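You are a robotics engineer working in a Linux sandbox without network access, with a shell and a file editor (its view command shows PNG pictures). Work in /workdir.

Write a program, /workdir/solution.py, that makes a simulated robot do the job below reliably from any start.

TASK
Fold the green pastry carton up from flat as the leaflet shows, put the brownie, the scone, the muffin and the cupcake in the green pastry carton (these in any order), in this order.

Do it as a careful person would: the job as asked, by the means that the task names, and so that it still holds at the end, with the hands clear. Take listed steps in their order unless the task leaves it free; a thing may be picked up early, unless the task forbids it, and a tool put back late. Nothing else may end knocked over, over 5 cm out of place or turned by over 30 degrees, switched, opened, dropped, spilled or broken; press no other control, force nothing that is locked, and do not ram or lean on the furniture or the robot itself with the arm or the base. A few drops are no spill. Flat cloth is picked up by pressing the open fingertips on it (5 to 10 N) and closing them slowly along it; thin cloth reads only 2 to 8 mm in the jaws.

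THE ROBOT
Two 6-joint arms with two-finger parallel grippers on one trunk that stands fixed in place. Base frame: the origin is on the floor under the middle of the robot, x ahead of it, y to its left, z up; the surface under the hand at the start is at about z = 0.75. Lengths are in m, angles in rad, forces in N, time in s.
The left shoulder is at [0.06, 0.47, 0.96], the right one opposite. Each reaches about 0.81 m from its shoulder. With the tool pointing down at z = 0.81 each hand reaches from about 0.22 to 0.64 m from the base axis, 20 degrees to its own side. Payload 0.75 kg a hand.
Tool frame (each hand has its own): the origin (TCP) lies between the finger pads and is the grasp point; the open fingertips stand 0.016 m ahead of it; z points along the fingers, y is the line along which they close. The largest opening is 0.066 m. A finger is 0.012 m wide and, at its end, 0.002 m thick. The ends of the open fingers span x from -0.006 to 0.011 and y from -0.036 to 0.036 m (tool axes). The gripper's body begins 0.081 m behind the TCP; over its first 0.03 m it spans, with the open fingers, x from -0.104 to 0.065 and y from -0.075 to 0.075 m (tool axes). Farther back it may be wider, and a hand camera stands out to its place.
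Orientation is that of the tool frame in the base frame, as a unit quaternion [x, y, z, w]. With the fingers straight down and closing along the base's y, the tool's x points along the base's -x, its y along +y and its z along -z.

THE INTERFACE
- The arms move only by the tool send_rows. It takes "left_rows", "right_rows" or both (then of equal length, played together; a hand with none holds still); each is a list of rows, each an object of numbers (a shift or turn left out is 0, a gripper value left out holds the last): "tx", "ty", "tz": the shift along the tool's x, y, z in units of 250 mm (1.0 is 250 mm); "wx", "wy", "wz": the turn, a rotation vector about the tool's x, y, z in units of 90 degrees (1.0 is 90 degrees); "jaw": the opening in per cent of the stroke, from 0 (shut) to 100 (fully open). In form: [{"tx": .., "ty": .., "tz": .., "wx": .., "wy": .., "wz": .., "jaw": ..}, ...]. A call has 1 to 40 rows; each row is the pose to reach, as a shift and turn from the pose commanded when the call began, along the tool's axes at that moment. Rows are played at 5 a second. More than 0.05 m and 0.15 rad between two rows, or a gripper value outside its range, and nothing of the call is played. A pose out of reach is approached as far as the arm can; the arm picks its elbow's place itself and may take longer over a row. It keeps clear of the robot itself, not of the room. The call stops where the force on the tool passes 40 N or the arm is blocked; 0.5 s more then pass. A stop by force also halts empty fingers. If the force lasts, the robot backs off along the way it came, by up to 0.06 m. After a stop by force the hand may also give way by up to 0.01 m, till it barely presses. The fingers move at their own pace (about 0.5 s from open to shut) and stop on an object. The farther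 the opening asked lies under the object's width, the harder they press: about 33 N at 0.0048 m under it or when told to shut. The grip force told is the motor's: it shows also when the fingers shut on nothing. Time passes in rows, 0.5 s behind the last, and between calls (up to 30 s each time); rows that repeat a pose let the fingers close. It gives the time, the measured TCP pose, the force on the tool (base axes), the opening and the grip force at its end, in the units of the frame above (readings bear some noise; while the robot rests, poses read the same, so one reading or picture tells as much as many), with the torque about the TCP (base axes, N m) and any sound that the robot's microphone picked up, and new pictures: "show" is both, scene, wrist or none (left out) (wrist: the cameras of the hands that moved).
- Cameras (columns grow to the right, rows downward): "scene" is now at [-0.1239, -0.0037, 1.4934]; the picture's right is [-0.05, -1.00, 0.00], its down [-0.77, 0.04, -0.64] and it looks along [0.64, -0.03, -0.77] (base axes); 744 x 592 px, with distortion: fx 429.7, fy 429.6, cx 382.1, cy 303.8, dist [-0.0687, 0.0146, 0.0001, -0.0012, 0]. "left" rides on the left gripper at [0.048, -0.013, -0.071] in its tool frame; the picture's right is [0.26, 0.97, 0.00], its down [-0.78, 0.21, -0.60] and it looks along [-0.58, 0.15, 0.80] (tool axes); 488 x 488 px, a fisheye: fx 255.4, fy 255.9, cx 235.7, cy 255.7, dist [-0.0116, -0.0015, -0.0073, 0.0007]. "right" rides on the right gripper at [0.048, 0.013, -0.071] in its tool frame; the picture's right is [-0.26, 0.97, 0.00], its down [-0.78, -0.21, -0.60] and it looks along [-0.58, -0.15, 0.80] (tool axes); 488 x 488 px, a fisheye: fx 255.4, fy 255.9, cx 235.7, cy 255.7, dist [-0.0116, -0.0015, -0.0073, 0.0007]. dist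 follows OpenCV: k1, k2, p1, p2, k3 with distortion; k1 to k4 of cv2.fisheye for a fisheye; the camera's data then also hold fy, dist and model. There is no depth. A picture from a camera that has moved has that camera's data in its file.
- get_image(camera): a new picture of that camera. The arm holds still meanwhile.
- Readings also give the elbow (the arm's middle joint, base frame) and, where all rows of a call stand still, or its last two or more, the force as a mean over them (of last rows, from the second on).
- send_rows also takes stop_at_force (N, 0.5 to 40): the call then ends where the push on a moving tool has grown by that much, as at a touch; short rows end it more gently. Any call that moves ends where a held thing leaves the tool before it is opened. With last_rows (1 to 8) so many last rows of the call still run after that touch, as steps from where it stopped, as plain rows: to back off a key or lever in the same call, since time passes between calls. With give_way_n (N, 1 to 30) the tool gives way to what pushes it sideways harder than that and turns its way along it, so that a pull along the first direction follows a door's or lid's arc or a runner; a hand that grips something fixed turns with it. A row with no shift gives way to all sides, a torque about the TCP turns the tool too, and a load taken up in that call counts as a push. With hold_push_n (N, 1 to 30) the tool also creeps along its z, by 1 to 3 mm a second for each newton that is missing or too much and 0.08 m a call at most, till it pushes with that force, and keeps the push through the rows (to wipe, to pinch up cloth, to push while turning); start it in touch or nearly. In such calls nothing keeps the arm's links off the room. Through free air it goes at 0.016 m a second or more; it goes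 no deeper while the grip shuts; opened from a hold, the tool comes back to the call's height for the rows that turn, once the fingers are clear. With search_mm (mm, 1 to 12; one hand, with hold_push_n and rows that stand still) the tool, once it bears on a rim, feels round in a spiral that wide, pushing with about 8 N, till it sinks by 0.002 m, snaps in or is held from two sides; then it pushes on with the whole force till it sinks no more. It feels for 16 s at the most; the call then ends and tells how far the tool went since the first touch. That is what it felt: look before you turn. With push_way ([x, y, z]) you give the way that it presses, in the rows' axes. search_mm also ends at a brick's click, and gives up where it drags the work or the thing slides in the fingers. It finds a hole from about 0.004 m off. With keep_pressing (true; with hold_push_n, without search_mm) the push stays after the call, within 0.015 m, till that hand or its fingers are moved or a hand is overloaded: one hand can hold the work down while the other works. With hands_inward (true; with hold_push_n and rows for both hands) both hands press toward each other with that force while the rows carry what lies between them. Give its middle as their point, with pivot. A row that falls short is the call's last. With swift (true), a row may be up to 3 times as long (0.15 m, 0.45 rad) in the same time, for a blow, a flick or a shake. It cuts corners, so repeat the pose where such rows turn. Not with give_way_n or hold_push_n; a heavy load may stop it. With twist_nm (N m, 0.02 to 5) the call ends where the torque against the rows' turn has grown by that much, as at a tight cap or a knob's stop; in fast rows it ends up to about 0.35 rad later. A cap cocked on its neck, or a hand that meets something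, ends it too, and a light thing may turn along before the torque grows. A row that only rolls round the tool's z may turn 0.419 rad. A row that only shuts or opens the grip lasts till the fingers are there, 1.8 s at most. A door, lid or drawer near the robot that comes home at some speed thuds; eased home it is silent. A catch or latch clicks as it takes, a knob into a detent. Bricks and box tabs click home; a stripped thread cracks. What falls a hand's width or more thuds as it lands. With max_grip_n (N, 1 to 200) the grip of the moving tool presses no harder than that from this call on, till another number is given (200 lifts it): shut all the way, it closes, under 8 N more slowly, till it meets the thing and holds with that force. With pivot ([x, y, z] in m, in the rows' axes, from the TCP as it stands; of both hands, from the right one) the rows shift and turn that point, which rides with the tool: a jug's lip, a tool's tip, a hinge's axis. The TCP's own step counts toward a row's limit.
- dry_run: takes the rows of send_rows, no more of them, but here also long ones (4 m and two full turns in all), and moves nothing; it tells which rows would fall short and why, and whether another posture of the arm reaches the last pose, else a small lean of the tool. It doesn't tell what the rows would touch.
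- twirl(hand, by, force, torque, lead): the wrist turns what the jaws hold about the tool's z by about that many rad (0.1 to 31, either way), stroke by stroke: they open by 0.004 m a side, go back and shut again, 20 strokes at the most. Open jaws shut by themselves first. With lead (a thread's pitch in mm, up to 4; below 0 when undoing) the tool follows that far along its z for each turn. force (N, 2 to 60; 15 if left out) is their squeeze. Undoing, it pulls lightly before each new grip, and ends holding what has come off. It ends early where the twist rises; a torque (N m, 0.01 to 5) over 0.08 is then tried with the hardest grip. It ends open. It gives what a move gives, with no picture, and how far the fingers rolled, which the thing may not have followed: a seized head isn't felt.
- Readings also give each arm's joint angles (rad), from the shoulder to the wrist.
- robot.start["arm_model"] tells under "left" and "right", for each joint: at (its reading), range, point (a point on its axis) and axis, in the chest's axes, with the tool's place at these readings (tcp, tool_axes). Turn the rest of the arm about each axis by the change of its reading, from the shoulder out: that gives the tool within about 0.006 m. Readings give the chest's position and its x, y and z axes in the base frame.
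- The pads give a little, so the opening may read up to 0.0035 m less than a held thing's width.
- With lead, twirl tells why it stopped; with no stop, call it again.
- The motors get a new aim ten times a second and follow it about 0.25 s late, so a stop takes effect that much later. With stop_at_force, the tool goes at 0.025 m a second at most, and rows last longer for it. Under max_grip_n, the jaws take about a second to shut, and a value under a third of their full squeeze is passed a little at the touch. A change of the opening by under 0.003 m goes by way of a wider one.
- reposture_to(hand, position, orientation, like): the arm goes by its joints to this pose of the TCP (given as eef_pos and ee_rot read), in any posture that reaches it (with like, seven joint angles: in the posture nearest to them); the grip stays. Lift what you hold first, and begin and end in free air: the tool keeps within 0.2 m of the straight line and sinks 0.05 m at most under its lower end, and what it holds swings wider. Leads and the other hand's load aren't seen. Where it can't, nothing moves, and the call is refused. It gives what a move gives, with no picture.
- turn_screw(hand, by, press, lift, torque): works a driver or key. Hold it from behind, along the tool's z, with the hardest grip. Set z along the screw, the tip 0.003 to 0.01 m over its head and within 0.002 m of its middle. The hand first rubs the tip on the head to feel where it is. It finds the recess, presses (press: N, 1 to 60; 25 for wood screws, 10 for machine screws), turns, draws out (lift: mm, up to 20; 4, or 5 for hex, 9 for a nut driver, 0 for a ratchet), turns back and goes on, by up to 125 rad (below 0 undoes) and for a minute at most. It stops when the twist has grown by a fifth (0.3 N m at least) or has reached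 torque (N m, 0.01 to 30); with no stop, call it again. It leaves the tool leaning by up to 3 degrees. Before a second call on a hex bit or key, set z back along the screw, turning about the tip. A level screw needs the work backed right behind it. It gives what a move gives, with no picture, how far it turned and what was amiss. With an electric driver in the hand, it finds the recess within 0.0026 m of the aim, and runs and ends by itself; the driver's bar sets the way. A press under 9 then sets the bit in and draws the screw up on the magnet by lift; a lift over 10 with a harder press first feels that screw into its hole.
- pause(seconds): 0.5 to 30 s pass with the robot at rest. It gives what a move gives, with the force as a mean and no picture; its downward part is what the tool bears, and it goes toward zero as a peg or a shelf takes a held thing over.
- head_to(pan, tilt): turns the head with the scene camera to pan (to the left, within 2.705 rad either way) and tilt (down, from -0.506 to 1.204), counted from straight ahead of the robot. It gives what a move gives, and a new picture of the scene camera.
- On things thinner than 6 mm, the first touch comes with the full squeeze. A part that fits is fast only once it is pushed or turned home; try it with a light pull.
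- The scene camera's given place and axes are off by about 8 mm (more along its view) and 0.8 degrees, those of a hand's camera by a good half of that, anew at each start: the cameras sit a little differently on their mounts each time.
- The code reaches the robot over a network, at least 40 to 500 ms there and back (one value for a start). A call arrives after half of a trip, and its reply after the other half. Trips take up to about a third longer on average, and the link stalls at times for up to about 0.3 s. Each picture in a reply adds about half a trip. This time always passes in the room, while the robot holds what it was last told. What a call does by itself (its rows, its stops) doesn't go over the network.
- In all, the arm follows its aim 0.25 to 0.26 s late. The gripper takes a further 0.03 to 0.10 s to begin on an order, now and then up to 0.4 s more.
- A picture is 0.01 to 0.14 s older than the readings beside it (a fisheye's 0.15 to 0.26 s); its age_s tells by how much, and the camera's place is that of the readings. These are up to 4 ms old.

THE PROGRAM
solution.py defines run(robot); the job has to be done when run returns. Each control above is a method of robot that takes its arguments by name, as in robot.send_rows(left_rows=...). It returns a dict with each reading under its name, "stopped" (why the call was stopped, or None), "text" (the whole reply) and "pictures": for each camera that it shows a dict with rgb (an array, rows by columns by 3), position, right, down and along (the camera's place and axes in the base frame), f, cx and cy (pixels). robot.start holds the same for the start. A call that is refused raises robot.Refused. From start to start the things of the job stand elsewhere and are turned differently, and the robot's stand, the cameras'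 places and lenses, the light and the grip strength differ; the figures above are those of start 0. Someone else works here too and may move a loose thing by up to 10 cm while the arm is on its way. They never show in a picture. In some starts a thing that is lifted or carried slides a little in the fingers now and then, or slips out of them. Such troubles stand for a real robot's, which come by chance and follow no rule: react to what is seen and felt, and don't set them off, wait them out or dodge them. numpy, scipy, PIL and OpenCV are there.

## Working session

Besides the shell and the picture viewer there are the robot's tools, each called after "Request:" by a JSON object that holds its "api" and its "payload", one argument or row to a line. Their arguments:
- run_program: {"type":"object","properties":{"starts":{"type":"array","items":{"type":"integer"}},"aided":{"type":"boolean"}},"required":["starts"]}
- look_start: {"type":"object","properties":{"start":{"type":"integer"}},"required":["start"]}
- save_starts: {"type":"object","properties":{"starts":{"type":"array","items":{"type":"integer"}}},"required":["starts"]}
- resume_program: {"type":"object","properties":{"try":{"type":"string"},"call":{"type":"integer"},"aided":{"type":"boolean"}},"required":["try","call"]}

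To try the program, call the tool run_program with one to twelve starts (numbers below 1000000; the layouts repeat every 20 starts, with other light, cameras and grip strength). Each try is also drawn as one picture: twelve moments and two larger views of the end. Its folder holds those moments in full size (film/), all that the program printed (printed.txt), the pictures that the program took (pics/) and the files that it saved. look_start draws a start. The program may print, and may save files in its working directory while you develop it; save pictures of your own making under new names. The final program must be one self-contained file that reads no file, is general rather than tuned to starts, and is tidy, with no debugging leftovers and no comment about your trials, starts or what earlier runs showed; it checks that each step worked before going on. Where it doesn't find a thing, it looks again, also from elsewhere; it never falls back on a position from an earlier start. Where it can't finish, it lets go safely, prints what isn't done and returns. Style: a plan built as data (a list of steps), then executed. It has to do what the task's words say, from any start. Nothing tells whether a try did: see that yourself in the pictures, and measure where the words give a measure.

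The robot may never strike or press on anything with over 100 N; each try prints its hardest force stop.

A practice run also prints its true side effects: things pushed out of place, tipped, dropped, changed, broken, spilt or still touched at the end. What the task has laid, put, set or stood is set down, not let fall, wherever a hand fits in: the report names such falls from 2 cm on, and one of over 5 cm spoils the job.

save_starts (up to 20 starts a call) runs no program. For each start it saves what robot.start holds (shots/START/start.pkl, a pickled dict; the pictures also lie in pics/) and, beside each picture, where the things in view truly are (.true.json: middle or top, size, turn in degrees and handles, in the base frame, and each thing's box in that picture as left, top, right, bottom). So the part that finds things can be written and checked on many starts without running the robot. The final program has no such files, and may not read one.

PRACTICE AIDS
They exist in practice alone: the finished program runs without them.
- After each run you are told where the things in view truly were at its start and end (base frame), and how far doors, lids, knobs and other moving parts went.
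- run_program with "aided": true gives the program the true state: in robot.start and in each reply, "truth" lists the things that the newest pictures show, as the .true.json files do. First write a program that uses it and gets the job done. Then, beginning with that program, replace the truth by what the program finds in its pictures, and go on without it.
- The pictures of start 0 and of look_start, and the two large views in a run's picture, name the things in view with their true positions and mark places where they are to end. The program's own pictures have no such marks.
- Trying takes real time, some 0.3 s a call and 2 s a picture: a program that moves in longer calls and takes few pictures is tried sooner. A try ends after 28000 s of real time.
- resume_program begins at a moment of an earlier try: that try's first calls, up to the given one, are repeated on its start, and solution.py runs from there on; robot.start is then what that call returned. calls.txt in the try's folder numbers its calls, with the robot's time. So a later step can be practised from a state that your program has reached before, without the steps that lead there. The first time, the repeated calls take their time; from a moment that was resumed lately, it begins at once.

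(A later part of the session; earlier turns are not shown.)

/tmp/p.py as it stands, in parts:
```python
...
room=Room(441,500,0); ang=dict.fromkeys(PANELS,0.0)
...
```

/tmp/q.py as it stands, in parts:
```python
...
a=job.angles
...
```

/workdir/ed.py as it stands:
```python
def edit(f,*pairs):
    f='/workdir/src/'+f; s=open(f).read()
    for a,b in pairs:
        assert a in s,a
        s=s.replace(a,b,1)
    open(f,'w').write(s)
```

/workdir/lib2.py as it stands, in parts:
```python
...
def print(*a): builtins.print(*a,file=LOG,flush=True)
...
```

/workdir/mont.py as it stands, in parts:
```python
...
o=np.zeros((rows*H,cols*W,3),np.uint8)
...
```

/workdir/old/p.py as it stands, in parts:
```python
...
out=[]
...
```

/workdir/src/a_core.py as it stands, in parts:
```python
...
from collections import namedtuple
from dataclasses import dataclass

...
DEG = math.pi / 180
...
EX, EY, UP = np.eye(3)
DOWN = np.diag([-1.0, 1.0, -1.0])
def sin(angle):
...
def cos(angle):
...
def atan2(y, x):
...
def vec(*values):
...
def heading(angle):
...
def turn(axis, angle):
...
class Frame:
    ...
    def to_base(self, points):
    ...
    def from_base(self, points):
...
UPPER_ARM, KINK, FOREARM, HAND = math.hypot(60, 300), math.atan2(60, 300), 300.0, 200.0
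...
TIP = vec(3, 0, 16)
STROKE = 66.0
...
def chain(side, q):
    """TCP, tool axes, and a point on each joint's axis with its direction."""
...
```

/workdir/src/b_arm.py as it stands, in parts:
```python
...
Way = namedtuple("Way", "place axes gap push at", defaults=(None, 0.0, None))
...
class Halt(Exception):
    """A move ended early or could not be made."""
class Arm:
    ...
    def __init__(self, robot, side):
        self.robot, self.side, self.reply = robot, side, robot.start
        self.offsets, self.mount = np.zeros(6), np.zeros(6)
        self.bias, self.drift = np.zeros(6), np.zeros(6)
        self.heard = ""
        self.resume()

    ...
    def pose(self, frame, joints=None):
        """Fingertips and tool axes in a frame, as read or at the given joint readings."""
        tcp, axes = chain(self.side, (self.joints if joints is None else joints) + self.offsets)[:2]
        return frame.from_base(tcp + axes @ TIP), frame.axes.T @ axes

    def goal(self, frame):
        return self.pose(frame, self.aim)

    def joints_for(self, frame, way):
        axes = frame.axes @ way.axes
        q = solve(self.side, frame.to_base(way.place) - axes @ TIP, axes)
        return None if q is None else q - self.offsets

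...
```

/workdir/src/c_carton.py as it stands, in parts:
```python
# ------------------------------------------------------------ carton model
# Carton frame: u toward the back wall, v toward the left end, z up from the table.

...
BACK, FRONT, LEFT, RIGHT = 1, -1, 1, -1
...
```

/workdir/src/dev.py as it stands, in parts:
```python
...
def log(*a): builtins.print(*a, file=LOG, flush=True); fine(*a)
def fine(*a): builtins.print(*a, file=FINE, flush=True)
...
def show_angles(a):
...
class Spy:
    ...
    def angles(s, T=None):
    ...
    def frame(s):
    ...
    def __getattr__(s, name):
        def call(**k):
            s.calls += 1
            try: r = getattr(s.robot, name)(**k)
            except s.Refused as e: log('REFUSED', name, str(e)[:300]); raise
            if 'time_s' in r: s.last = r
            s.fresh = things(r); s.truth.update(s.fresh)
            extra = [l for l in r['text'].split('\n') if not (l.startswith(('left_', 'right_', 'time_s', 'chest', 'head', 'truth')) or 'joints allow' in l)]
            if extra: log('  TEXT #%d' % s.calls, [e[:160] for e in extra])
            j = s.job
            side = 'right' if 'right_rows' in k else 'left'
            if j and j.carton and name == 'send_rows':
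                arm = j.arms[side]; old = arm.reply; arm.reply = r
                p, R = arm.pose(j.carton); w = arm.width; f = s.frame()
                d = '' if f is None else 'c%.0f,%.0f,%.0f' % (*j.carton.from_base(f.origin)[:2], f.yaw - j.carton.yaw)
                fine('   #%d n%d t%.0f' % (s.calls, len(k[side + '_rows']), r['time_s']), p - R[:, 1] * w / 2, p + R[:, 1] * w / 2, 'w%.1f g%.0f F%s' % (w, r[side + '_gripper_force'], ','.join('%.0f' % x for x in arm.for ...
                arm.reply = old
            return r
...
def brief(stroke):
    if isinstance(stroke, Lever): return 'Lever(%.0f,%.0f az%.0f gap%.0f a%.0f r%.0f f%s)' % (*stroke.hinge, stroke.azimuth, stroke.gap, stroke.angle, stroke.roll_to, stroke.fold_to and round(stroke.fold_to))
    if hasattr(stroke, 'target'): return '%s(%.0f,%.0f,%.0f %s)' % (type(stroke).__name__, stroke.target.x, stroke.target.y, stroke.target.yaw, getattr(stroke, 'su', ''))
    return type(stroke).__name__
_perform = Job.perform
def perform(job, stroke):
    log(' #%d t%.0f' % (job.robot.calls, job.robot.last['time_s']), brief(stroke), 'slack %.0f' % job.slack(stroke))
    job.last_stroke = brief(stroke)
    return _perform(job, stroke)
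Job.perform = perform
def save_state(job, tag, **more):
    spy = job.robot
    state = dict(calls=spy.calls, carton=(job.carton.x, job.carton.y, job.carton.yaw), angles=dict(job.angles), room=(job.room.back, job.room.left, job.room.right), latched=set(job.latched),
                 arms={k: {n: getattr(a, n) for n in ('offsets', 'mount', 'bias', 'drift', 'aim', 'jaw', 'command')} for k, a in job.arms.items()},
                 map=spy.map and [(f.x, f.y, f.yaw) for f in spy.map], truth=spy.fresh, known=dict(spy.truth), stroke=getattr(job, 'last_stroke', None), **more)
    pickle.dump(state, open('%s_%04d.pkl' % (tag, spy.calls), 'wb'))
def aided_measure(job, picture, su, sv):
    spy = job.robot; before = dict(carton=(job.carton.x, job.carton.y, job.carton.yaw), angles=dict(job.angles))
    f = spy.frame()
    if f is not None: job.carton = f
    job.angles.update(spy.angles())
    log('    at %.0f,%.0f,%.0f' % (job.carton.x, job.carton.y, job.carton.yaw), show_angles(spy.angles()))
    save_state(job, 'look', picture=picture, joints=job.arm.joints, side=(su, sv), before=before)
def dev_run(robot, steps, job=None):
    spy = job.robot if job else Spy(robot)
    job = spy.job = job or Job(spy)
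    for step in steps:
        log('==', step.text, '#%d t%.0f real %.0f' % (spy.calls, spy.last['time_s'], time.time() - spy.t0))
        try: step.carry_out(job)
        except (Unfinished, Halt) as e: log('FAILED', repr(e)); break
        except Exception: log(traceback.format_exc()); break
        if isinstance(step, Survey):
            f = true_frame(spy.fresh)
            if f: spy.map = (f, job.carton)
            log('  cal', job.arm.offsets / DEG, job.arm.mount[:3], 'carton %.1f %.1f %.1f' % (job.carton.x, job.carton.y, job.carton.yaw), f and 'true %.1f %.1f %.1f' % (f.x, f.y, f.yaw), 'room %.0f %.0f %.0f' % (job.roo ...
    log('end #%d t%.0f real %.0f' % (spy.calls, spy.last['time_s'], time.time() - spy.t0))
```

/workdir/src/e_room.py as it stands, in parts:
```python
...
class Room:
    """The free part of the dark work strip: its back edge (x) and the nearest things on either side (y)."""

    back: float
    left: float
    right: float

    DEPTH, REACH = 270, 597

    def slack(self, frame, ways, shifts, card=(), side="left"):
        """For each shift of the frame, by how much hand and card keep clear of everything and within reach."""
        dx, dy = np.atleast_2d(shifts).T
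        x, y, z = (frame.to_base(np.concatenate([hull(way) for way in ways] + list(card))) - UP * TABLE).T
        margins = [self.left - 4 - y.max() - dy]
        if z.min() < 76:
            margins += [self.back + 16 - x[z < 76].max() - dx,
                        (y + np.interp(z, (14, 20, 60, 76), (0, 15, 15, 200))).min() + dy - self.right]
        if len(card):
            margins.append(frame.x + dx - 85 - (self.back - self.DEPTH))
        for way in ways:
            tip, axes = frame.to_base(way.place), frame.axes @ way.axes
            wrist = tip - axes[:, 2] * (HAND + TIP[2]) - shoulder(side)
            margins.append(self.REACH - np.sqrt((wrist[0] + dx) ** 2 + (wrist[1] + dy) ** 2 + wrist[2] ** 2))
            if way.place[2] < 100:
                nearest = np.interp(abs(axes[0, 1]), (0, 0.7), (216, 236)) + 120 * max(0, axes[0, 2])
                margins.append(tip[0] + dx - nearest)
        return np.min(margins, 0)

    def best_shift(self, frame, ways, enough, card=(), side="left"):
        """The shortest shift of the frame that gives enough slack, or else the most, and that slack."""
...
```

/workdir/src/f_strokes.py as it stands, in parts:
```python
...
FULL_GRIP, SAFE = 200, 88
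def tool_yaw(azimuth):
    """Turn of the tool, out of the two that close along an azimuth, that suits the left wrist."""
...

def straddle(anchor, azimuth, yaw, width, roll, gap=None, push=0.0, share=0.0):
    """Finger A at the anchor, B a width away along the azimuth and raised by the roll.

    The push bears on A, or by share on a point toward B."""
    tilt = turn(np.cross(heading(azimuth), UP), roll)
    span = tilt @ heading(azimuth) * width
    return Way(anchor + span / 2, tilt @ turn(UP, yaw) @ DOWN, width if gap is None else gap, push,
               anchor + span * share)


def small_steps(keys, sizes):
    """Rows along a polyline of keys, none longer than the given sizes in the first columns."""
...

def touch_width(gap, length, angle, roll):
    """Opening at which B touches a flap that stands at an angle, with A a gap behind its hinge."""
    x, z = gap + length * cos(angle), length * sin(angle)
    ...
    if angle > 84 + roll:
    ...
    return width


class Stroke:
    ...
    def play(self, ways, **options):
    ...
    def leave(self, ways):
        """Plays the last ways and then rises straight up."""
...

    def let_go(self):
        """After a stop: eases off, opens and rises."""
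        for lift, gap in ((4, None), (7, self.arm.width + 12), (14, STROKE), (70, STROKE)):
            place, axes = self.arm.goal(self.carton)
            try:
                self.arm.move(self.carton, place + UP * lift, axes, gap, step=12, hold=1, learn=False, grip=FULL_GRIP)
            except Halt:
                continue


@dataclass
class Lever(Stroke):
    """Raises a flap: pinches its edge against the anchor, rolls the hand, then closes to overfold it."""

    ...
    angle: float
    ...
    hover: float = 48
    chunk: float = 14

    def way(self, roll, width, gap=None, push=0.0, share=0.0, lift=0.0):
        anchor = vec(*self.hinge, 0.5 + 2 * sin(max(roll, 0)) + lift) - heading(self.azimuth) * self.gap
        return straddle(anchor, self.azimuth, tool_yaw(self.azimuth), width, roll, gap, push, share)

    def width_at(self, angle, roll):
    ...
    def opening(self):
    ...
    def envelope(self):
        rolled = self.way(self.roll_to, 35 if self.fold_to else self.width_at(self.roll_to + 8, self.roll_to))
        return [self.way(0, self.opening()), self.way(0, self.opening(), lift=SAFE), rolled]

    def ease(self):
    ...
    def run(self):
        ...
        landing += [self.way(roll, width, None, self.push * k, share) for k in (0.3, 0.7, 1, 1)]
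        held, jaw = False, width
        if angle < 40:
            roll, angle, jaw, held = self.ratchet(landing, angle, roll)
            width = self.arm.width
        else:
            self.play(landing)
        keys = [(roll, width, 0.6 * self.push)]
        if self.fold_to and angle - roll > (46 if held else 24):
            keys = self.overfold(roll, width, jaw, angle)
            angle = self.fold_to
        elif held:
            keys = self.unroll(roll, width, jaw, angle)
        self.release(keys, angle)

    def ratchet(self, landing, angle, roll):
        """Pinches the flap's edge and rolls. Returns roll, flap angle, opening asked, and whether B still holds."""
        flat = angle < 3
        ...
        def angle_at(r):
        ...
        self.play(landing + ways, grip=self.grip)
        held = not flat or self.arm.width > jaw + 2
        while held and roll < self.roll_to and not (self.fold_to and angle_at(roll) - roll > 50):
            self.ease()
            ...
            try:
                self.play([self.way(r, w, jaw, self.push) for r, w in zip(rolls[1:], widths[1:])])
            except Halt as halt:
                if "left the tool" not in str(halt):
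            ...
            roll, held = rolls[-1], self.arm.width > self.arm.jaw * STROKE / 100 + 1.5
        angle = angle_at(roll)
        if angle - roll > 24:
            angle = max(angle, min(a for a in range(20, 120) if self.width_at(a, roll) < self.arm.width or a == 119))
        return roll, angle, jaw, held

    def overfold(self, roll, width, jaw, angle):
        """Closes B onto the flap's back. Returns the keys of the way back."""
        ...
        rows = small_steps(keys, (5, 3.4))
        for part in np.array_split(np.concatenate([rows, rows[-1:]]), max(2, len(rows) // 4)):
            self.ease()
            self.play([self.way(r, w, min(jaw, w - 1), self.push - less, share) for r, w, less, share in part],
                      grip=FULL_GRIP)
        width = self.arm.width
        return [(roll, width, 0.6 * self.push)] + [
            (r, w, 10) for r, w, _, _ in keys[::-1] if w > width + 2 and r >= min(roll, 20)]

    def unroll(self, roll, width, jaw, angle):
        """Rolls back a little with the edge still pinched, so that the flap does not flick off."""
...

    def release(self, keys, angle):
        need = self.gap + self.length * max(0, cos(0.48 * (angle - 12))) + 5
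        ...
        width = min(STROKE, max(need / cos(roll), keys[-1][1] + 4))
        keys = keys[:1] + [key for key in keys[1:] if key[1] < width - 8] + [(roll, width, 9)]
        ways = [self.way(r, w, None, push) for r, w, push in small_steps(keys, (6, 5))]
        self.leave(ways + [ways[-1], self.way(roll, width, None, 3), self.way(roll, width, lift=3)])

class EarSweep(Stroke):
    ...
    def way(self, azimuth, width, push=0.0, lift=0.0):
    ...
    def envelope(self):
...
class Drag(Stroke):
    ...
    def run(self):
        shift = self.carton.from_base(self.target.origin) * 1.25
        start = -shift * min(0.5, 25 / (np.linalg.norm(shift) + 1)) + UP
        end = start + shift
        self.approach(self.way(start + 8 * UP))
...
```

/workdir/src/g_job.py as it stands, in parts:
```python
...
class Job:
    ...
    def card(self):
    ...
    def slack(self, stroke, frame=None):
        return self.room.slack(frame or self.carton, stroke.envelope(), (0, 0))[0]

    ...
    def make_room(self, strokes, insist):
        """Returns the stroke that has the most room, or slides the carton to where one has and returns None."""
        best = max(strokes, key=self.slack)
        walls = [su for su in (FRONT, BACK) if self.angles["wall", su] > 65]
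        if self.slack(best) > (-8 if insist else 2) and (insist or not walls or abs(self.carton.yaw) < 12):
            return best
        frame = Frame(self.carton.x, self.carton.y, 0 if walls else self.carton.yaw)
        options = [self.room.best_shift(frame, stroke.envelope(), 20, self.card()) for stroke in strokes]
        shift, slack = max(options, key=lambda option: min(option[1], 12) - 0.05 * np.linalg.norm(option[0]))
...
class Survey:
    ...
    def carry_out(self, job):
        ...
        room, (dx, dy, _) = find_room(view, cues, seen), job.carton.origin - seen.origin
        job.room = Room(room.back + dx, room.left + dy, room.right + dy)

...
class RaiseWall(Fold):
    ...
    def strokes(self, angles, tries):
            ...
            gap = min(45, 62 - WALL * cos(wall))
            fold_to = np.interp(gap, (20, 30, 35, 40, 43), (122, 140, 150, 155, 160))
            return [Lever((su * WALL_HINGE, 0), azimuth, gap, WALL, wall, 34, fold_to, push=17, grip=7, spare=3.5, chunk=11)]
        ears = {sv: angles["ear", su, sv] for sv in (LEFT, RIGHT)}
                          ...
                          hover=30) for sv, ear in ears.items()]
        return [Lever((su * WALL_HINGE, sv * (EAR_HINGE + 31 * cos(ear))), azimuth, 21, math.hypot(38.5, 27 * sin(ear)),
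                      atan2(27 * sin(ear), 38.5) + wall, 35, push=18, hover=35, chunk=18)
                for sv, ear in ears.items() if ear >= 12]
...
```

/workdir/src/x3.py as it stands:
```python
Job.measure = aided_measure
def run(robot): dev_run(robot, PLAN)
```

```bash
cd /workdir; sed -i "s/if not (l.startswith(('left_', 'right_', 'time_s', 'chest', 'head', 'truth'))/if not (l.startswith(('left_', 'right_', 'time_s', 'chest', 'head', 'truth', 'stops so far'))/" src/dev.py
cat > f.sh <<'E'
# usage: f.sh run from to   (fine log, compact)
awk -v a=$2 -v b=$3 '{n=$1; sub(/#/,"",n); if ($1=="TEXT") {n=$2; sub(/#/,"",n)}; if (n+0>0) cur=n+0; if (cur>=a && cur<=b) print}' /workdir/runs/$1/fine.txt | grep -v "TEXT #[0-9]* \['stops so far: [0-9]*, the hardest at [0-9]* N'\]" | sed 's/  */ /g; s/\[ /[/g; s/ \]/]/g; s/\.\([] ]\)/\1/g' | cut -c1-${4:-150}
E
sh f.sh 046_start10 30 68 | sed 's/ L e.* c/ c/'; sh f.sh 046_start8 47 56 | sed 's/ L e.* c/ c/'
```

```text
 #30 n14 t72 [36.9 8.3 111.3] [57.6 -54.3 111.2] w66.0 g0 F10,-8,-2 W 0/0 c4,7,-3
 at 422,201,-26 W 0/0 L e0/? o0/?/? R e18/0 o0/-0/-0
 #30 t72 Lever(61,-128 az0 gap21 a12 r35 fNone) slack 34
 #31 n6 t74 [38.7 -127 88.2] [104.6 -127.6 91.6] w66.0 g0 F-9,12,-0 W 0/0 c-0,0,0
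 #32 n5 t76 [38.8 -128.6 34.1] [104.7 -128.5 37.8] w66.0 g0 F2,-1,4 W 0/0 c-0,0,0
 #33 n12 t79 [38.2 -128.5 2.5] [97.9 -128.6 5.4] w59.8 g6 F3,-4,18 W 1/0 c-0,0,0
 #34 n3 t81 [39.6 -128.6 3.3] [93.6 -127.1 23.5] w57.6 g5 F7,-8,15 W 19/0 c0,-0,0
 #35 n3 t83 [40 -130 4.6] [84.2 -127.2 34.9] w53.7 g4 F5,-4,12 W 36/0 c-0,-0,-0
 #36 n3 t84 [40.1 -129.1 3.1] [87.4 -128.2 22.6] w51.2 g4 F-3,4,12 W 24/0 c-5,1,0
 #37 n10 t87 [37.5 -126.9 76.6] [99.9 -126.6 92.5] w64.4 g0 F1,1,-7 W 14/0 c-9,2,1
 #38 n9 t89 [35.7 4.2 111.5] [55.9 -56.9 112] w64.4 g0 F-1,-0,-5 W 14/0 c-9,2,0
 at 414,207,-26 W 14/0 L e-0/? o-0/?/? R e21/1 o-0/1/-0
 #38 t89 Lever(61,0 az0 gap21 a14 r34 f124) slack 6
 #39 n6 t91 [40.3 -0.2 88.7] [104.6 -0.4 92.2] w64.4 g0 F0,0,2 W 14/0 c0,0,0
 #40 n4 t93 [41.3 -0.7 49.2] [105.6 -0.6 53] w64.4 g0 F1,-1,4 W 14/0 c0,0,0
 #41 n14 t96 [40.7 0.9 2.5] [101.8 1.3 5.8] w61.2 g4 F4,-3,18 W 15/0 c0,-0,0
 #42 n3 t97 [40.2 0.5 2.5] [97.8 0.9 16.5] w59.3 g5 F8,-2,14 W 31/0 c0,-0,0
 #43 n3 t99 [41.3 1 3.3] [92.2 1.7 26.9] w56.1 g5 F8,-6,13 W 48/0 c-0,-0,0
 #44 n2 t101 [38.9 1.3 6.2] [85.2 1.1 27.9] w51.2 g0 F6,-4,-2 W 21/0 c-14,-0,0
 #45 n2 t102 [27.5 1.3 5.4] [87.9 1.3 31.9] w66.0 g0 F-0,1,-7 W 21/0 c-16,-0,0
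 #46 n3 t103 [31.3 0.4 22] [91.4 0 49.2] w66.0 g0 F-1,0,-7 W 21/0 c-16,-0,0
 #47 n7 t105 [33 0 91.9] [93 -0.5 119.4] w66.0 g0 F1,1,-5 W 21/0 c-16,-0,0
 #48 n8 t107 [35.1 4.5 112.8] [55.3 -58.3 113.4] w66.0 g0 F-10,7,0 W 21/0 c-16,-0,0
 at 400,214,-26 W 21/0 L e-0/? o0/?/? R e20/1 o0/1/-0
 #48 t107 Lever(61,0 az0 gap23 a21 r34 f127) slack 21
 #49 n6 t109 [36.8 1 86.3] [102.7 0.8 89.6] w66.0 g0 F-1,2,3 W 21/0 c0,0,0
 #50 n4 t110 [38.8 0.3 49] [104.7 0.6 52.1] w66.0 g0 F0,-0,4 W 21/0 c0,0,0
 #51 n14 t114 [39.5 0.9 2.1] [99.6 1.4 5.4] w60.2 g7 F3,-2,18 W 21/0 c0,0,0
 #52 n3 t116 [40.3 -0.2 3] [96.1 0.1 17.3] w57.6 g5 F7,-3,15 W 39/0 c0,0,0
 #53 n3 t117 [40 -0.4 3.2] [88.6 0.3 25.9] w53.6 g6 F9,-6,12 W 55/0 c-1,-0,-0
 #54 n2 t118 [37.7 -2.8 7.3] [81.1 -2.9 27.5] w47.8 g0 F7,-3,-6 W 47/2 c-12,-3,-1
 #55 n2 t120 [27.9 -2.5 8.5] [87.6 -2.7 35.8] w65.6 g0 F2,-2,-8 W 25/1 c-13,-2,-1
 #56 n3 t121 [30.5 -3.5 23.1] [90 -3.5 50.8] w65.6 g0 F0,0,-6 W 25/1 c-13,-2,-1
 #57 n7 t123 [31.5 -4.5 93.9] [90.8 -4.8 121.8] w65.6 g0 F-1,0,-7 W 25/1 c-13,-2,-1
 #58 n8 t125 [36.3 5.1 113.4] [56.6 -57.3 113.5] w65.6 g0 F-10,6,1 W 25/1 c-13,-2,-1
 at 387,217,-26 W 25/1 L e-0/? o0/0/? R e20/1 o0/1/-0
 #58 t125 Lever(61,0 az0 gap24 a25 r34 f129) slack 36
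 #59 n6 t127 [37.5 0.2 86.8] [103 -0 90.4] w65.6 g0 F-0,-1,3 W 25/1 c0,0,0
 #60 n4 t128 [36.7 0.5 49] [102.2 0.5 52.8] w65.6 g0 F0,-1,4 W 25/1 c0,0,0
 #61 n14 t132 [36.2 0.5 2.6] [99.2 0.7 5.6] w63.1 g7 F-0,-0,23 W 25/1 c0,0,0
 #62 n3 t133 [35.6 0.1 1.9] [93.8 0.3 15.4] w59.8 g6 F1,0,20 W 43/1 c0,0,0
 #63 n3 t135 [36.5 0.1 2.8] [86.3 0.9 25.5] w54.7 g5 F2,-2,18 W 62/1 c0,0,0
 #64 n2 t136 [38.2 -1 5.2] [83.7 -0.8 25.9] w50.0 g1 F1,-2,-5 W 50/1 c-9,-1,-0
 #65 n2 t137 [32 -2 9] [92 -1.8 36.6] w66.0 g0 F5,-3,-6 W 29/1 c-12,-1,-0
 #66 n3 t138 [31.1 -2.7 21.9] [91.2 -2.9 49.3] w66.0 g0 F-1,1,-6 W 29/1 c-12,-1,-0
 #67 n7 t140 [31.3 -3 92.3] [91.3 -3.2 119.8] w66.0 g0 F-0,0,-6 W 29/1 c-12,-1,-0
 #68 n8 t143 [35.7 4.4 112.2] [56.2 -58.3 112.1] w66.0 g0 F-8,6,-0 W 29/1 c-12,-1,-0
 at 376,221,-27 W 29/1 L e-0/? o0/0/? R e20/0 o0/1/-0
 #68 t143 Lever(61,0 az0 gap25 a29 r34 f131) slack 48
 #47 n9 t122 [39 19.3 112.3] [39 -46.7 112.4] w66.0 g0 F-10,6,-1 W 25/0 c-4,-1,-0
 at 396,198,5 W 25/0 L e18/? o1/1/? R e0/0 o0/-0/-0
 #47 t122 Lever(61,0 az0 gap24 a25 r34 f129) slack 22
 #48 n7 t124 [37.2 -1.6 86.3] [103.1 -2 89.8] w66.0 g0 F-5,2,2 W 25/0 c0,0,0
 #49 n4 t125 [36.9 0 48.3] [102.8 0.4 51.7] w66.0 g0 F1,-2,4 W 25/0 c0,0,0
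 #50 n14 t129 [38.1 -0.3 4.5] [98.9 -0.6 8] w60.9 g5 F-2,2,20 W 25/0 c0,0,0
 #51 n3 t130 [36.9 0.7 3.9] [93.2 1.2 17.2] w57.9 g6 F4,-1,19 W 43/0 c0,-0,0
 #52 n3 t132 [38.6 1.1 4.6] [85.1 3.4 25.4] w51.0 g6 F4,1,16 W 60/0 c-1,-0,0
 #53 n3 t134 [39.6 1.4 4.8] [74.6 4.4 27.3] w41.7 g4 F8,-3,14 W 70/0 c-6,-0,0
 #54 n4 t135 [42.3 2.5 5.6] [69.4 5 23.2] w32.4 g22 F10,-2,22 W 63/0 c-17,-0,1
 #55 n3 t137 [44 2.9 9.8] [66.3 5.1 24.8] w27.0 g29 F8,1,28 W 68/0 c-17,-1,1
 TEXT #56 ['stops so far: 1, the hardest at 40 N', 'stopped in row 2 (left hand): the force on the tool passed its limit at 40 N (the readings are fro
 #56 n14 t138 [38.9 2.5 6.3] [68.3 5.4 25.9] w35.4 g10 F1,-1,5 W 55/0 c-21,-1,2
```

```bash
cd /workdir; sh f.sh 046_start0 72 78 | sed 's/ L e.* c/ c/'; sh f.sh 046_start0 86 99 | sed 's/ L e.* c/ c/'; sh f.sh 046_start8 72 112 | sed 's/ L e.* c/ c/'
```

```text
 #72 n4 t174 [22 0.4 50.3] [87.9 0.9 53.8] w66.0 g0 F-0,2,3 W 62/0 c0,0,0
 #73 n10 t177 [20.6 0.9 1.4] [86.5 0.8 5.4] w66.0 g0 F-2,2,22 W 62/0 c0,0,0
 #74 n5 t179 [22 1.8 1.7] [72.9 5.5 22.9] w55.3 g0 F8,-1,17 W 88/0 c0,-0,-0
 #75 n4 t181 [22.1 2 2.6] [57.9 5.8 24.1] w41.9 g0 F9,-0,23 W 111/0 c0,0,0
 #76 n4 t183 [20.7 2.3 2.3] [44.9 5 16.7] w28.3 g0 F7,3,24 W 138/0 c-2,0,0
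 #77 n4 t185 [22.7 3.3 2.3] [40.8 5.3 13] w21.1 g6 F7,1,23 W 148/0 c-4,1,0
 #78 n17 t189 [17.9 0.9 80.3] [79.3 0.7 96.8] w63.6 g0 F-1,-1,-6 W 78/0 c-8,-0,0
 #86 n4 t209 [17.6 0.7 48.4] [74.4 1.2 51.3] w56.8 g0 F2,-2,3 W 78/0 c0,0,0
 #87 n10 t212 [19.4 0.9 1.3] [76.2 0.8 4.8] w56.9 g0 F-0,-1,21 W 78/0 c0,0,0
 #88 n5 t213 [19.7 2 1.8] [63.8 5.3 19.1] w47.5 g0 F8,-3,14 W 100/0 c0,0,-0
 #89 n5 t215 [20 2.2 2.1] [46.8 5.1 18.5] w31.5 g0 F8,-2,20 W 134/0 c-1,-0,-0
 #90 n5 t217 [21.8 3.9 2.3] [39 5.5 13.3] w20.5 g4 F6,1,16 W 150/0 c-3,-0,0
 #91 n18 t222 [16.9 -1.2 79.3] [80.4 -0.7 96.4] w65.7 g0 F0,-1,-4 W 82/0 c-8,-2,-1
 #92 n10 t224 [40.2 17.8 113.2] [40.2 -47.9 113.2] w65.7 g0 F-6,6,1 W 82/0 c-8,-2,-1
 at 288,108,-1 W 82/0 L e-3/? o1/-0/? R e-9/0 o0/0/-0
 #92 t224 Lever(61,0 az0 gap45 a82 r34 f160) slack 16
 #93 n7 t227 [14.4 -0.7 85.5] [72.9 -1.4 88.5] w58.6 g0 F0,2,3 W 82/0 c0,0,0
 #94 n4 t228 [14.7 -1.7 50.3] [73.2 -2 53.3] w58.6 g0 F-0,0,2 W 82/0 c0,0,0
 #95 n10 t231 [15.7 -0.4 1.3] [74.5 -0.7 4.6] w58.9 g0 F-2,0,22 W 82/0 c0,0,0
 #96 n5 t233 [16.9 0.9 1.1] [61.9 3.1 13.4] w46.7 g0 F6,-3,14 W 103/0 c1,-0,0
 #97 n5 t235 [18.6 1.4 2.3] [45.9 4.5 19] w32.2 g0 F6,-2,19 W 138/1 c1,-0,0
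 #98 n5 t237 [19.8 3.1 2.3] [37.3 4.6 13.3] w20.8 g5 F7,-4,15 W 152/1 c-2,1,0
 #99 n18 t242 [17.8 1.1 78.8] [81.4 1.8 96] w65.9 g0 F-1,-1,-6 W 86/1 c-6,0,0
 #72 n4 t170 [20.2 -0.4 49.3] [85.9 0 52.5] w65.7 g0 F2,-1,4 W 62/0 c0,0,0
 #73 n10 t172 [20.1 0.2 4.1] [85.9 0.1 8.1] w66.0 g1 F-2,-1,25 W 62/0 c0,0,0
 #74 n5 t174 [19.6 0.8 4.3] [70.8 3.8 27.1] w56.1 g0 F6,-2,18 W 86/0 c1,-0,0
 #75 n4 t176 [20.3 0.9 4.8] [55.9 4.1 27.6] w42.3 g0 F4,2,23 W 109/0 c1,-0,0
 #76 n4 t178 [20.5 1.3 4] [44.2 3.4 19.2] w28.2 g0 F6,-2,21 W 134/0 c1,-0,0
 #77 n4 t179 [22.9 1.5 4.9] [39.5 3.2 15.5] w19.8 g5 F10,-2,18 W 148/0 c0,-0,0
 TEXT #78 ['stops so far: 2, the hardest at 40 N', 'stopped in row 5 (left hand): the force on the tool passed its limit at 40 N (the readings are fro
 #78 n17 t181 [20 1 4.5] [58.6 3.5 30.3] w46.5 g0 F2,-2,2 W 99/0 c-2,-1,-0
 #79 n2 t182 [21.4 1.3 8.7] [56.8 3.3 32.3] w42.6 g0 F5,-5,-5 W 77/0 c-19,-2,2
 #80 n2 t183 [14.4 -0.6 12.5] [63.1 2.7 44.8] w58.5 g0 F4,-6,-7 W 77/0 c-19,-2,2
 #81 n3 t185 [10.8 -0.6 24.2] [65.6 2.6 60.3] w65.7 g0 F4,-4,-5 W 77/0 c-19,-2,2
 #82 n7 t187 [9.3 1.7 92.7] [64.2 5 128.7] w65.7 g0 F-0,1,-7 W 77/0 c-19,-2,2
 #83 n11 t190 [38.6 19.1 111.7] [38.2 -46.6 111.6] w65.7 g0 F-10,7,0 W 77/0 c-19,-2,2
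 at 351,190,8 W 77/0 L e-2/? o1/-0/? R e-8/1 o0/1/-0
 #83 t190 Lever(61,0 az0 gap45 a77 r34 f160) slack 79
 #84 n7 t192 [15.6 -0.1 85.6] [74 -0.5 88.5] w58.5 g0 F9,-6,-4 W 77/0 c0,0,0
 #85 n4 t194 [15.8 -0.8 49.9] [74.2 -0.8 53.1] w58.5 g0 F3,-1,3 W 77/0 c0,0,0
 #86 n10 t196 [15.8 0.7 3.8] [74.5 0.6 7.3] w58.8 g0 F-4,3,22 W 77/0 c0,0,0
 #87 n5 t198 [15.2 0.1 4.6] [60.3 3.2 23.3] w48.9 g0 F5,-2,18 W 101/0 c0,0,0
 #88 n5 t200 [15.3 1.7 3.5] [42.5 4.2 20.3] w32.1 g0 F6,0,22 W 135/0 c1,-0,0
 #89 n5 t201 [18.5 2.6 3.5] [35.9 4 14.7] w20.7 g4 F6,-2,16 W 151/0 c-0,-0,0
 #90 n18 t206 [15.1 0.8 77.4] [78.4 1.2 93.8] w65.4 g0 F-1,1,-6 W 82/0 c-4,-0,0
 #91 n10 t208 [39.5 20.8 112.2] [40 -44.5 112.1] w65.4 g0 F-7,5,-1 W 82/0 c-4,-0,0
 at 347,189,8 W 82/0 L e-7/? o1/-0/? R e-11/0 o0/0/-0
 #91 t208 Lever(61,0 az0 gap45 a82 r34 f160) slack 75
 #92 n7 t211 [15.1 0.7 86.1] [74.4 0.2 89.1] w59.4 g0 F-2,1,3 W 82/0 c0,0,0
 #93 n4 t212 [17.3 -0.8 50.2] [76.6 -0.8 53.5] w59.4 g0 F1,-2,4 W 82/0 c0,0,0
 #94 n10 t215 [17.7 0.4 4] [77.6 0.6 7.5] w60.0 g2 F-1,-1,28 W 82/0 c0,0,0
 #95 n5 t217 [18.1 0.7 3.7] [63.3 2.7 16.8] w47.1 g0 F4,-1,18 W 96/0 c2,-0,-0
 #96 n5 t218 [17.8 1.4 4.2] [44.7 4.1 20.9] w31.8 g0 F4,1,21 W 134/0 c2,-0,-0
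 #97 n5 t220 [19.8 2.2 4.2] [36.7 3.5 15.1] w20.1 g5 F6,-0,15 W 151/0 c1,-0,-0
 TEXT #98 ['stops so far: 3, the hardest at 40 N', 'stopped in row 4 (left hand): the force on the tool passed its limit at 40 N (the readings are fro
 #98 n18 t222 [16.3 2.3 3.6] [50.1 4.6 25.8] w40.5 g0 F-1,3,2 W 112/0 c-2,-0,-0
 #99 n2 t223 [17.7 0.4 8.4] [49 2.8 28.9] w37.5 g0 F4,-5,-7 W 88/0 c-20,-3,2
 #100 n2 t224 [11.5 -0.6 10.4] [55.3 3 39.1] w52.5 g0 F5,-6,-6 W 85/0 c-21,-3,1
 #101 n3 t225 [5.4 -0.2 21.2] [60.5 4.3 57.2] w66.0 g0 F3,-6,-7 W 85/0 c-21,-3,1
 #102 n7 t228 [4.3 2 90.2] [59.4 6.2 126.2] w66.0 g0 F-0,-1,-6 W 85/0 c-21,-3,1
 #103 n11 t230 [39.7 20.4 111.5] [40.7 -45.6 112.2] w66.0 g0 F-7,6,-1 W 85/0 c-21,-3,1
 at 327,184,9 W 85/0 L e-12/? o1/-0/? R e-13/0 o0/0/-0
== raise the front wall #103 t230 real 366
 #104 n14 t234 [-40.4 -20.2 113.5] [-40.3 45.8 113.1] w66.0 g0 F7,-7,-2 W 85/0 c0,0,0
 at 327,184,9 W 85/0 L e-12/0 o1/-0/0 R e-13/0 o0/?/?
 #104 t234 Lever(-77,-98 az-90 gap5 a0 r40 fNone) slack 26
 #105 n5 t236 [-76.1 -158.4 86.8] [-75.9 -92.5 88.5] w66.0 g0 F-6,12,0 W 85/0 c0,0,0
 #106 n5 t238 [-75.6 -160.1 28.4] [-75.9 -94.1 30.4] w66.0 g0 F2,-2,3 W 85/0 c0,0,0
 #107 n18 t242 [-80.4 -151.4 1.9] [-80.1 -95.9 -4.5] w55.8 g0 F2,-9,6 W 85/-2 c-31,13,5
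 TEXT #108 ['heard: thud', 'stops so far: 3, the hardest at 40 N']
 #108 n10 t245 [-79.3 -158.8 86.7] [-78.9 -92.9 82.6] w66.0 g0 F-0,2,-6 W ?/? c-92,104,17
 #109 n7 t247 [-40.7 -19.3 113.2] [-40.2 46.7 112.9] w66.0 g0 F5,-8,-2 W ?/? c-92,104,17
 at 220,271,26 W ?/? L e?/? o?/?/? R e?/? o?/?/?
 #109 t247 Carry(376,207,0 1) slack 40
 #110 n7 t249 [48.4 -1.7 88.9] [76.3 -1.6 88.9] w27.9 g0 F6,-6,-2 W ?/? c0,0,0
 #111 n4 t251 [49.6 -0.8 52.3] [77.5 -1 52.3] w27.9 g0 F1,-1,4 W ?/? c0,0,0
 #112 n25 t256 [166 -150.8 22.2] [166 -150.8 22.2] w0.0 g26 F-9,6,2 W ?/? c0,0,0
```

```bash
cd /workdir && python3 - <<'E'
from ed import edit
edit('b_arm.py',
('self.offsets, self.mount = np.zeros(6), np.zeros(6)','self.offsets, self.mount, self.tip = np.zeros(6), np.zeros(6), TIP.copy()'),
('return frame.from_base(tcp + axes @ TIP)','return frame.from_base(tcp + axes @ self.tip)'),
('frame.to_base(way.place) - axes @ TIP','frame.to_base(way.place) - axes @ self.tip'),
('''    def goal(self, frame):''','''    def lower_finger(self, frame):
        """The lower of the two fingertips, and the direction from it to the other."""
        place, axes = self.pose(frame)
        across = axes[:, 1] * (1 if axes[2, 1] >= 0 else -1)
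        return place - across * self.width / 2, across

    def touches(self, frame, height):
        """Corrects the fingers' length, now that the lower one is known to stand at a height."""
        error = self.lower_finger(frame)[0][2] - height
        if abs(error) < 6:
            self.tip[2] = np.clip(self.tip[2] + 0.7 * error, TIP[2] - 6, TIP[2] + 6)

    def goal(self, frame):'''))
s=open('src/f_strokes.py').read()
i=s.index('    def let_go'); j=s.index('@dataclass\nclass Lever')
s=s[:i]+'''    def let_go(self):
        """After a stop: opens away from the lower finger, then rises."""
        (finger, across), width = self.arm.lower_finger(self.carton), self.arm.width
        axes = self.arm.pose(self.carton)[1]
        for steps in (((1, 5), (2, 12), (3, 20), (5, 28)), ((10, 28), (22, 28)), ((45, 28), (68, 28), (SAFE, 28))):
            gaps = [(lift, min(STROKE, width + wider)) for lift, wider in steps]
            try:
                self.play([Way(finger + across * gap / 2 + UP * lift, axes, gap) for lift, gap in gaps], grip=FULL_GRIP)
            except Halt:
                continue


'''+s[j:]
i=s.index('    def unroll'); j=s.index('    def release')
s=s[:i]+s[j:]
open('src/f_strokes.py','w').write(s)
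edit('f_strokes.py',
('''gap=None, push=0.0, share=0.0):
    """Finger A at the anchor, B a width away along the azimuth and raised by the roll.

    The push bears on A, or by share on a point toward B."""
    tilt = turn(np.cross(heading(azimuth), UP), roll)
''','''gap=None, push=0.0, share=0.0, pitch=0.0):
    """Finger A at the anchor, B a width away along the azimuth and raised by the roll.

    The push bears on A, or by share on a point toward B. The pitch leans the hand about the line between them."""
    tilt = turn(np.cross(heading(azimuth), UP), roll) @ turn(heading(azimuth), pitch)
'''),
('def touch_width','''def jaws_later(ways):
    """The jaws are quicker than the arm, so they are told each opening one row later."""
    return [way._replace(gap=before.gap) for way, before in zip(ways[1:] + ways[-1:], ways)]


def touch_width'''),
('    chunk: float = 14\n','    chunk: float = 14\n    pitch: float = 0\n'),
('''        anchor = vec(*self.hinge, 0.5 + 2 * sin(max(roll, 0)) + lift) - heading(self.azimuth) * self.gap
        return straddle(anchor, self.azimuth, tool_yaw(self.azimuth), width, roll, gap, push, share)
''','''        pitch = self.pitch * max(roll, 0) / self.roll_to
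        anchor = vec(*self.hinge, 0.5 + 2 * sin(max(roll, 0)) + 4 * sin(abs(pitch)) + lift)
        anchor -= heading(self.azimuth) * self.gap
        return straddle(anchor, self.azimuth, tool_yaw(self.azimuth), width, roll, gap, push, share, pitch)
'''),
('''        rolled = self.way(self.roll_to, 35 if self.fold_to else self.width_at(self.roll_to + 8, self.roll_to))
        return [self.way(0, self.opening()), self.way(0, self.opening(), lift=SAFE), rolled]''',
'''        width = 35 if self.fold_to else self.width_at(self.roll_to + 8, self.roll_to)
        return [self.way(0, self.opening()), self.way(0, self.opening(), lift=SAFE),
                self.way(0.75 * self.roll_to, width + 8), self.way(self.roll_to, width)]'''),
('''        held, jaw = False, width
        if angle < 40:
            roll, angle, jaw, held = self.ratchet(landing, angle, roll)
            width = self.arm.width
        else:
            self.play(landing)
        keys = [(roll, width, 0.6 * self.push)]
        if self.fold_to and angle - roll > (46 if held else 24):
            keys = self.overfold(roll, width, jaw, angle)
            angle = self.fold_to
        elif held:
            keys = self.unroll(roll, width, jaw, angle)
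        self.release(keys, angle)
''','''        slides, jaw = True, width
        if angle < 40:
            roll, angle, jaw, slides = self.ratchet(landing, angle, roll)
            width = self.arm.width
        else:
            self.play(landing)
            self.arm.touches(self.carton, 1.3)
        keys = [(roll, width, 0.7 * self.push)]
        if self.fold_to and slides:
            keys, angle = self.overfold(roll, width, jaw, angle), self.fold_to
        self.release(keys, angle)
'''),
('''Returns roll, flap angle, opening asked, and whether B still holds."""''','''Returns roll, flap angle, opening asked, and whether B can slide on."""'''),
('''        held = not flat or self.arm.width > jaw + 2
''','''        self.arm.touches(self.carton, 1.3)
        held = not flat or self.arm.width > jaw + 2
'''),
('angle_at(roll) - roll > 50):','angle_at(roll) - roll > 52):'),
('''                self.play([self.way(r, w, jaw, self.push) for r, w in zip(rolls[1:], widths[1:])])
            except''','''                self.play([self.way(r, w, jaw, self.push + r / 10) for r, w in zip(rolls[1:], widths[1:])],
                          grip=4 if angle_at(roll) - roll > 17 else self.grip)
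            except'''),
('''        angle = angle_at(roll)
        if angle - roll > 24:
            angle = max(angle, min(a for a in range(20, 120) if self.width_at(a, roll) < self.arm.width or a == 119))
        return roll, angle, jaw, held
''','''        angle = angle_at(roll)
        slides = angle - roll > (47 if held else 30)
        if slides:
            angle = max(angle, min(a for a in range(20, 120) if self.width_at(a, roll) < self.arm.width or a == 119))
        return roll, angle, jaw, slides
'''),
('''        for part in np.array_split(np.concatenate([rows, rows[-1:]]), max(2, len(rows) // 4)):
            self.ease()
            self.play([self.way(r, w, min(jaw, w - 1), self.push - less, share) for r, w, less, share in part],
                      grip=FULL_GRIP)
        width = self.arm.width
        return [(roll, width, 0.6 * self.push)] + [
            (r, w, 10) for r''','''        before = self.way(*keys[0][:2], jaw)
        for part in np.array_split(rows, max(2, len(rows) // 4)):
            self.ease()
            ways = [self.way(r, w, min(jaw, w - 1), self.push - less, share) for r, w, less, share in part]
            self.play(jaws_later([before] + ways), grip=FULL_GRIP)
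            before = ways[-1]
        width = self.arm.width
        return [(roll, width, 7)] + [
            (r, w, 6) for r'''),
('''        keys = keys[:1] + [key for key in keys[1:] if key[1] < width - 8] + [(roll, width, 9)]
        ways = [self.way(r, w, None, push) for r, w, push in small_steps(keys, (6, 5))]
        self.leave(ways + [ways[-1], self.way(roll, width, None, 3), self.way(roll, width, lift=3)])''',
'''        middle = [key for key in keys[1:] if key[1] < width - 8] or [(keys[0][0], min(width, keys[0][1] + 10), 8)]
        rows = [keys[0], *small_steps(keys[:1] + middle + [(roll, width, 7)], (6, 4.5))]
        ways = jaws_later([self.way(r, w, None, push) for r, w, push in rows])
        self.leave(ways + [self.way(roll, width, None, 3), self.way(roll, width, lift=3)])'''),
('''        start = -shift * min(0.5, 25 / (np.linalg.norm(shift) + 1)) + UP
''','''        shift *= min(1, 80 / (np.linalg.norm(shift) + 1))
        start = vec(np.clip(275 - self.carton.x, -shift[0] / 8, 38), 0, 1)
'''))
edit('e_room.py',
('''    right: float

''','''    right: float
    near: float = 0.0

'''),
('''        if len(card):
            margins.append(frame.x + dx - 85 - (self.back - self.DEPTH))
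''','''        if len(card):
            margins.append(min(frame.x - 70, x[z < 8].min() + 30) + dx - (self.back - self.DEPTH))
'''),
('''            margins.append(self.REACH - np.sqrt((wrist[0] + dx) ** 2 + (wrist[1] + dy) ** 2 + wrist[2] ** 2))
            if way.place[2] < 100:
                nearest = np.interp(abs(axes[0, 1]), (0, 0.7), (216, 236)) + 120 * max(0, axes[0, 2])
                margins.append(tip[0] + dx - nearest)
''','''            wrist = np.stack([wrist[0] + dx, wrist[1] + dy, wrist[2] + 0 * dx], 1)
            margins += [self.REACH - np.linalg.norm(wrist, axis=1), (wrist_bend(wrist, axes[:, 2]) - 13) * 3]
            if way.place[2] < 100:
                nearest = np.interp(abs(axes[0, 1]), (0, 0.7), (230, 246)) + 120 * max(0, axes[0, 2])
                margins.append(tip[0] + dx - nearest - self.near)
            if way.place[2] < 20:
                margins.append(tip[0] + dx - abs(axes[0, 1]) * way.gap / 2 - 14 - (self.back - self.DEPTH))
'''),
('''@dataclass
class Room''','''def wrist_bend(wrists, pointing):
    """Angle between forearm and tool for wrists at places about the shoulder; near zero the wrist loses a freedom."""
    span, level = np.linalg.norm(wrists, axis=1), np.linalg.norm(wrists[:, :2], axis=1)
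    slope = (np.arccos(np.clip((FOREARM ** 2 + span ** 2 - UPPER_ARM ** 2) / (2 * FOREARM * span), -1, 1))
             - np.arctan2(wrists[:, 2], level))
    return np.arccos(np.cos(slope) * (wrists[:, :2] @ pointing[:2]) / level - np.sin(slope) * pointing[2]) / DEG


@dataclass
class Room'''),
('''nearest things on either side (y)."""''','''nearest things on either side (y).

    near is how much nearer to the robot the hand reads than it is."""'''))
edit('g_job.py',
('self.room.slack(frame or self.carton, stroke.envelope(), (0, 0))[0]','self.room.slack(frame or self.carton, stroke.envelope(), (0, 0))[0]'),
('''        best = max(strokes, key=self.slack)
        walls = [su for su in (FRONT, BACK) if self.angles["wall", su] > 65]
        if self.slack(best) > (-8 if insist else 2) and (insist or not walls or abs(self.carton.yaw) < 12):
            return best
''','''        strokes = strokes + [replace(stroke, pitch=pitch) for stroke in strokes for pitch in (14, -14)
                             if isinstance(stroke, Lever) and stroke.roll_to > 25]
        best = max(strokes, key=lambda stroke: min(self.slack(stroke), 25) - 0.9 * abs(getattr(stroke, "pitch", 0)))
        walls = [su for su in (FRONT, BACK) if self.angles["wall", su] > 50]
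        on_table = self.carton.x - 80 > self.room.back - Room.DEPTH
        if self.slack(best) > (-8 if insist else 2) and (insist or on_table and (not walls or abs(self.carton.yaw) < 12)):
            return best
'''),
('self.room.best_shift(frame, stroke.envelope(), 20, self.card())','self.room.best_shift(frame, stroke.envelope(), 30, self.card())'),
('if self.angles["wall", su] > 65]\n        carries','if self.angles["wall", su] > 50]\n        carries'),
('''        job.room = Room(room.back + dx, room.left + dy, room.right + dy)''','''        way = Way(vec(0, 0, 50), DOWN)
        read = chain("left", job.arm.joints_for(job.carton, way))
        job.room = Room(room.back + dx, room.left + dy, room.right + dy, job.carton.x - (read[0] + read[1] @ TIP)[0])'''),
('(122, 140, 150, 155, 160))','(122, 140, 150, 156, 162)) + 0.3 * max(0, wall - 74)'),
('grip=7, spare=3.5, chunk=11','spare=3.5, chunk=11'),
('31 * cos(ear))), azimuth, 21, math.hypot(38.5, 27 * sin(ear)),\n                      atan2(27 * sin(ear), 38.5)','23 * cos(ear))), azimuth, 21, math.hypot(39, 21 * sin(ear)),\n                      atan2(21 * sin(ear), 39)'))
edit('a_core.py',('import dataclass','import dataclass, replace'))
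edit('dev.py',("('offsets', 'mount',","('offsets', 'tip', 'mount',"),("job.room.right), latched","job.room.right, job.room.near), latched"),
("f%s)' % (","f%s p%.0f)' % ("),("round(stroke.fold_to))","round(stroke.fold_to), stroke.pitch)"),
("    return _perform(job, stroke)\n","    return _perform(job, stroke)\n_init = Halt.__init__\ndef halt_init(self, *a): _init(self, *a); log('  HALT', str(a[0])[:60])\nHalt.__init__ = halt_init\n"),
("if extra: log('  TEXT","if extra: (log if 'heard' in str(extra) or 'reach' in str(extra) else fine)('  TEXT"),
("'room %.0f %.0f %.0f' % (job.room.back, job.room.left, job.room.right)","'room %.0f %.0f %.0f %.0f' % (job.room.back, job.room.left, job.room.right, job.room.near)"),
("show_angles(spy.angles()))\n    save","show_angles(spy.angles()), 'tip%.1f' % job.arm.tip[2])\n    save"))
E
cat > s.sh <<'E'
# compact summary of a run's log: s.sh 047_start2 [first line]
python3 - "$@" <<'P'
import sys,re
L=open('/workdir/runs/%s/log.txt'%sys.argv[1]).read().split('\n'); step=''; out=[]; cur=''
for l in L[int(sys.argv[2]) if len(sys.argv)>2 else 0:]:
    if l.startswith('=='):
        step=l; out.append(l); continue
    m=re.match(r'\s+at (\S+) W (\S+) L e(\S+) o(\S+) R e(\S+) o(\S+)(.*)',l)
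    if m:
        c,w,le,lo,re_,ro,rest=m.groups()
        t=('W%s e%s %s'%(w,le,re_) if 'back wall' in step or 'front wall' in step else 'W%s e%s o%s'%((w,le,lo) if 'left' in step else (w,re_,ro)))
        out[-1]+=' -> %s %s%s'%(c,t.replace('-0','0'),rest if '-t' in sys.argv else ''); continue
    if l.startswith(('  HALT','  TEXT')): out[-1]+=' ['+re.sub(r'left hand: out of reach, approached as far as the arm can: |stopped in |\(left hand\): the |stops so far.*?N','',l.strip())[:70]+']'; continue
    l=re.sub(r' t\d+','',l).replace('Lever','').replace(' fNone','').replace(' p0','').replace('slack ','s')
    out.append(re.sub(r' az-?\d+','',l))
print('\n'.join(out))
P
E
cat > /workdir/build.sh <<'E'
cd /workdir/src; sh ../b.sh $(ls [a-p]_*.py) dev.py "$@"
E
sh build.sh x3.py; python3 /tmp/q.py | awk '{print $NF=="calls"?$(NF-4) $(NF-3):$0}' | tr '\n' ' '; sed -i 's/Room(441,500,0)/Room(441,500,0,0)/' /tmp/p.py;  python3 /tmp/p.py | head -18
```

```text
True20 None14 True19 True21 None12 True16 True18 True21 None11 None11 None14 None14 True18 True16 True19 True18 None13 True39 True17 True16 True19 True18 True15 True38 460.5999999999997 earend1 Lever [200   0] [352 294] True
earend1 Lever [200 168] [352 434] True
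earedge1 Lever [252   0] [320 302] True
earedge1 Lever [252 132] [320 498] True
wall1 Lever [262  12] [320 432] True
wall1 Lever [284  12] [346 432] True
ear1 1 EarSweep [200   0] [338 344] True
ear1 -1 EarSweep [200 124] [338 462] True
carry Carry [200   0] [356 432] True
earend-1 Lever [308   0] [458 294] True
earend-1 Lever [308 168] [458 434] True
earedge-1 Lever [320   0] [388 312] True
earedge-1 Lever [320 132] [388 498] True
wall-1 Lever [318  12] [378 432] True
wall-1 Lever [294  12] [356 432] True
ear-1 1 EarSweep [320   0] [456 326] True
ear-1 -1 EarSweep [320 124] [456 466] True
carry Carry [312   0] [458 432] True
```

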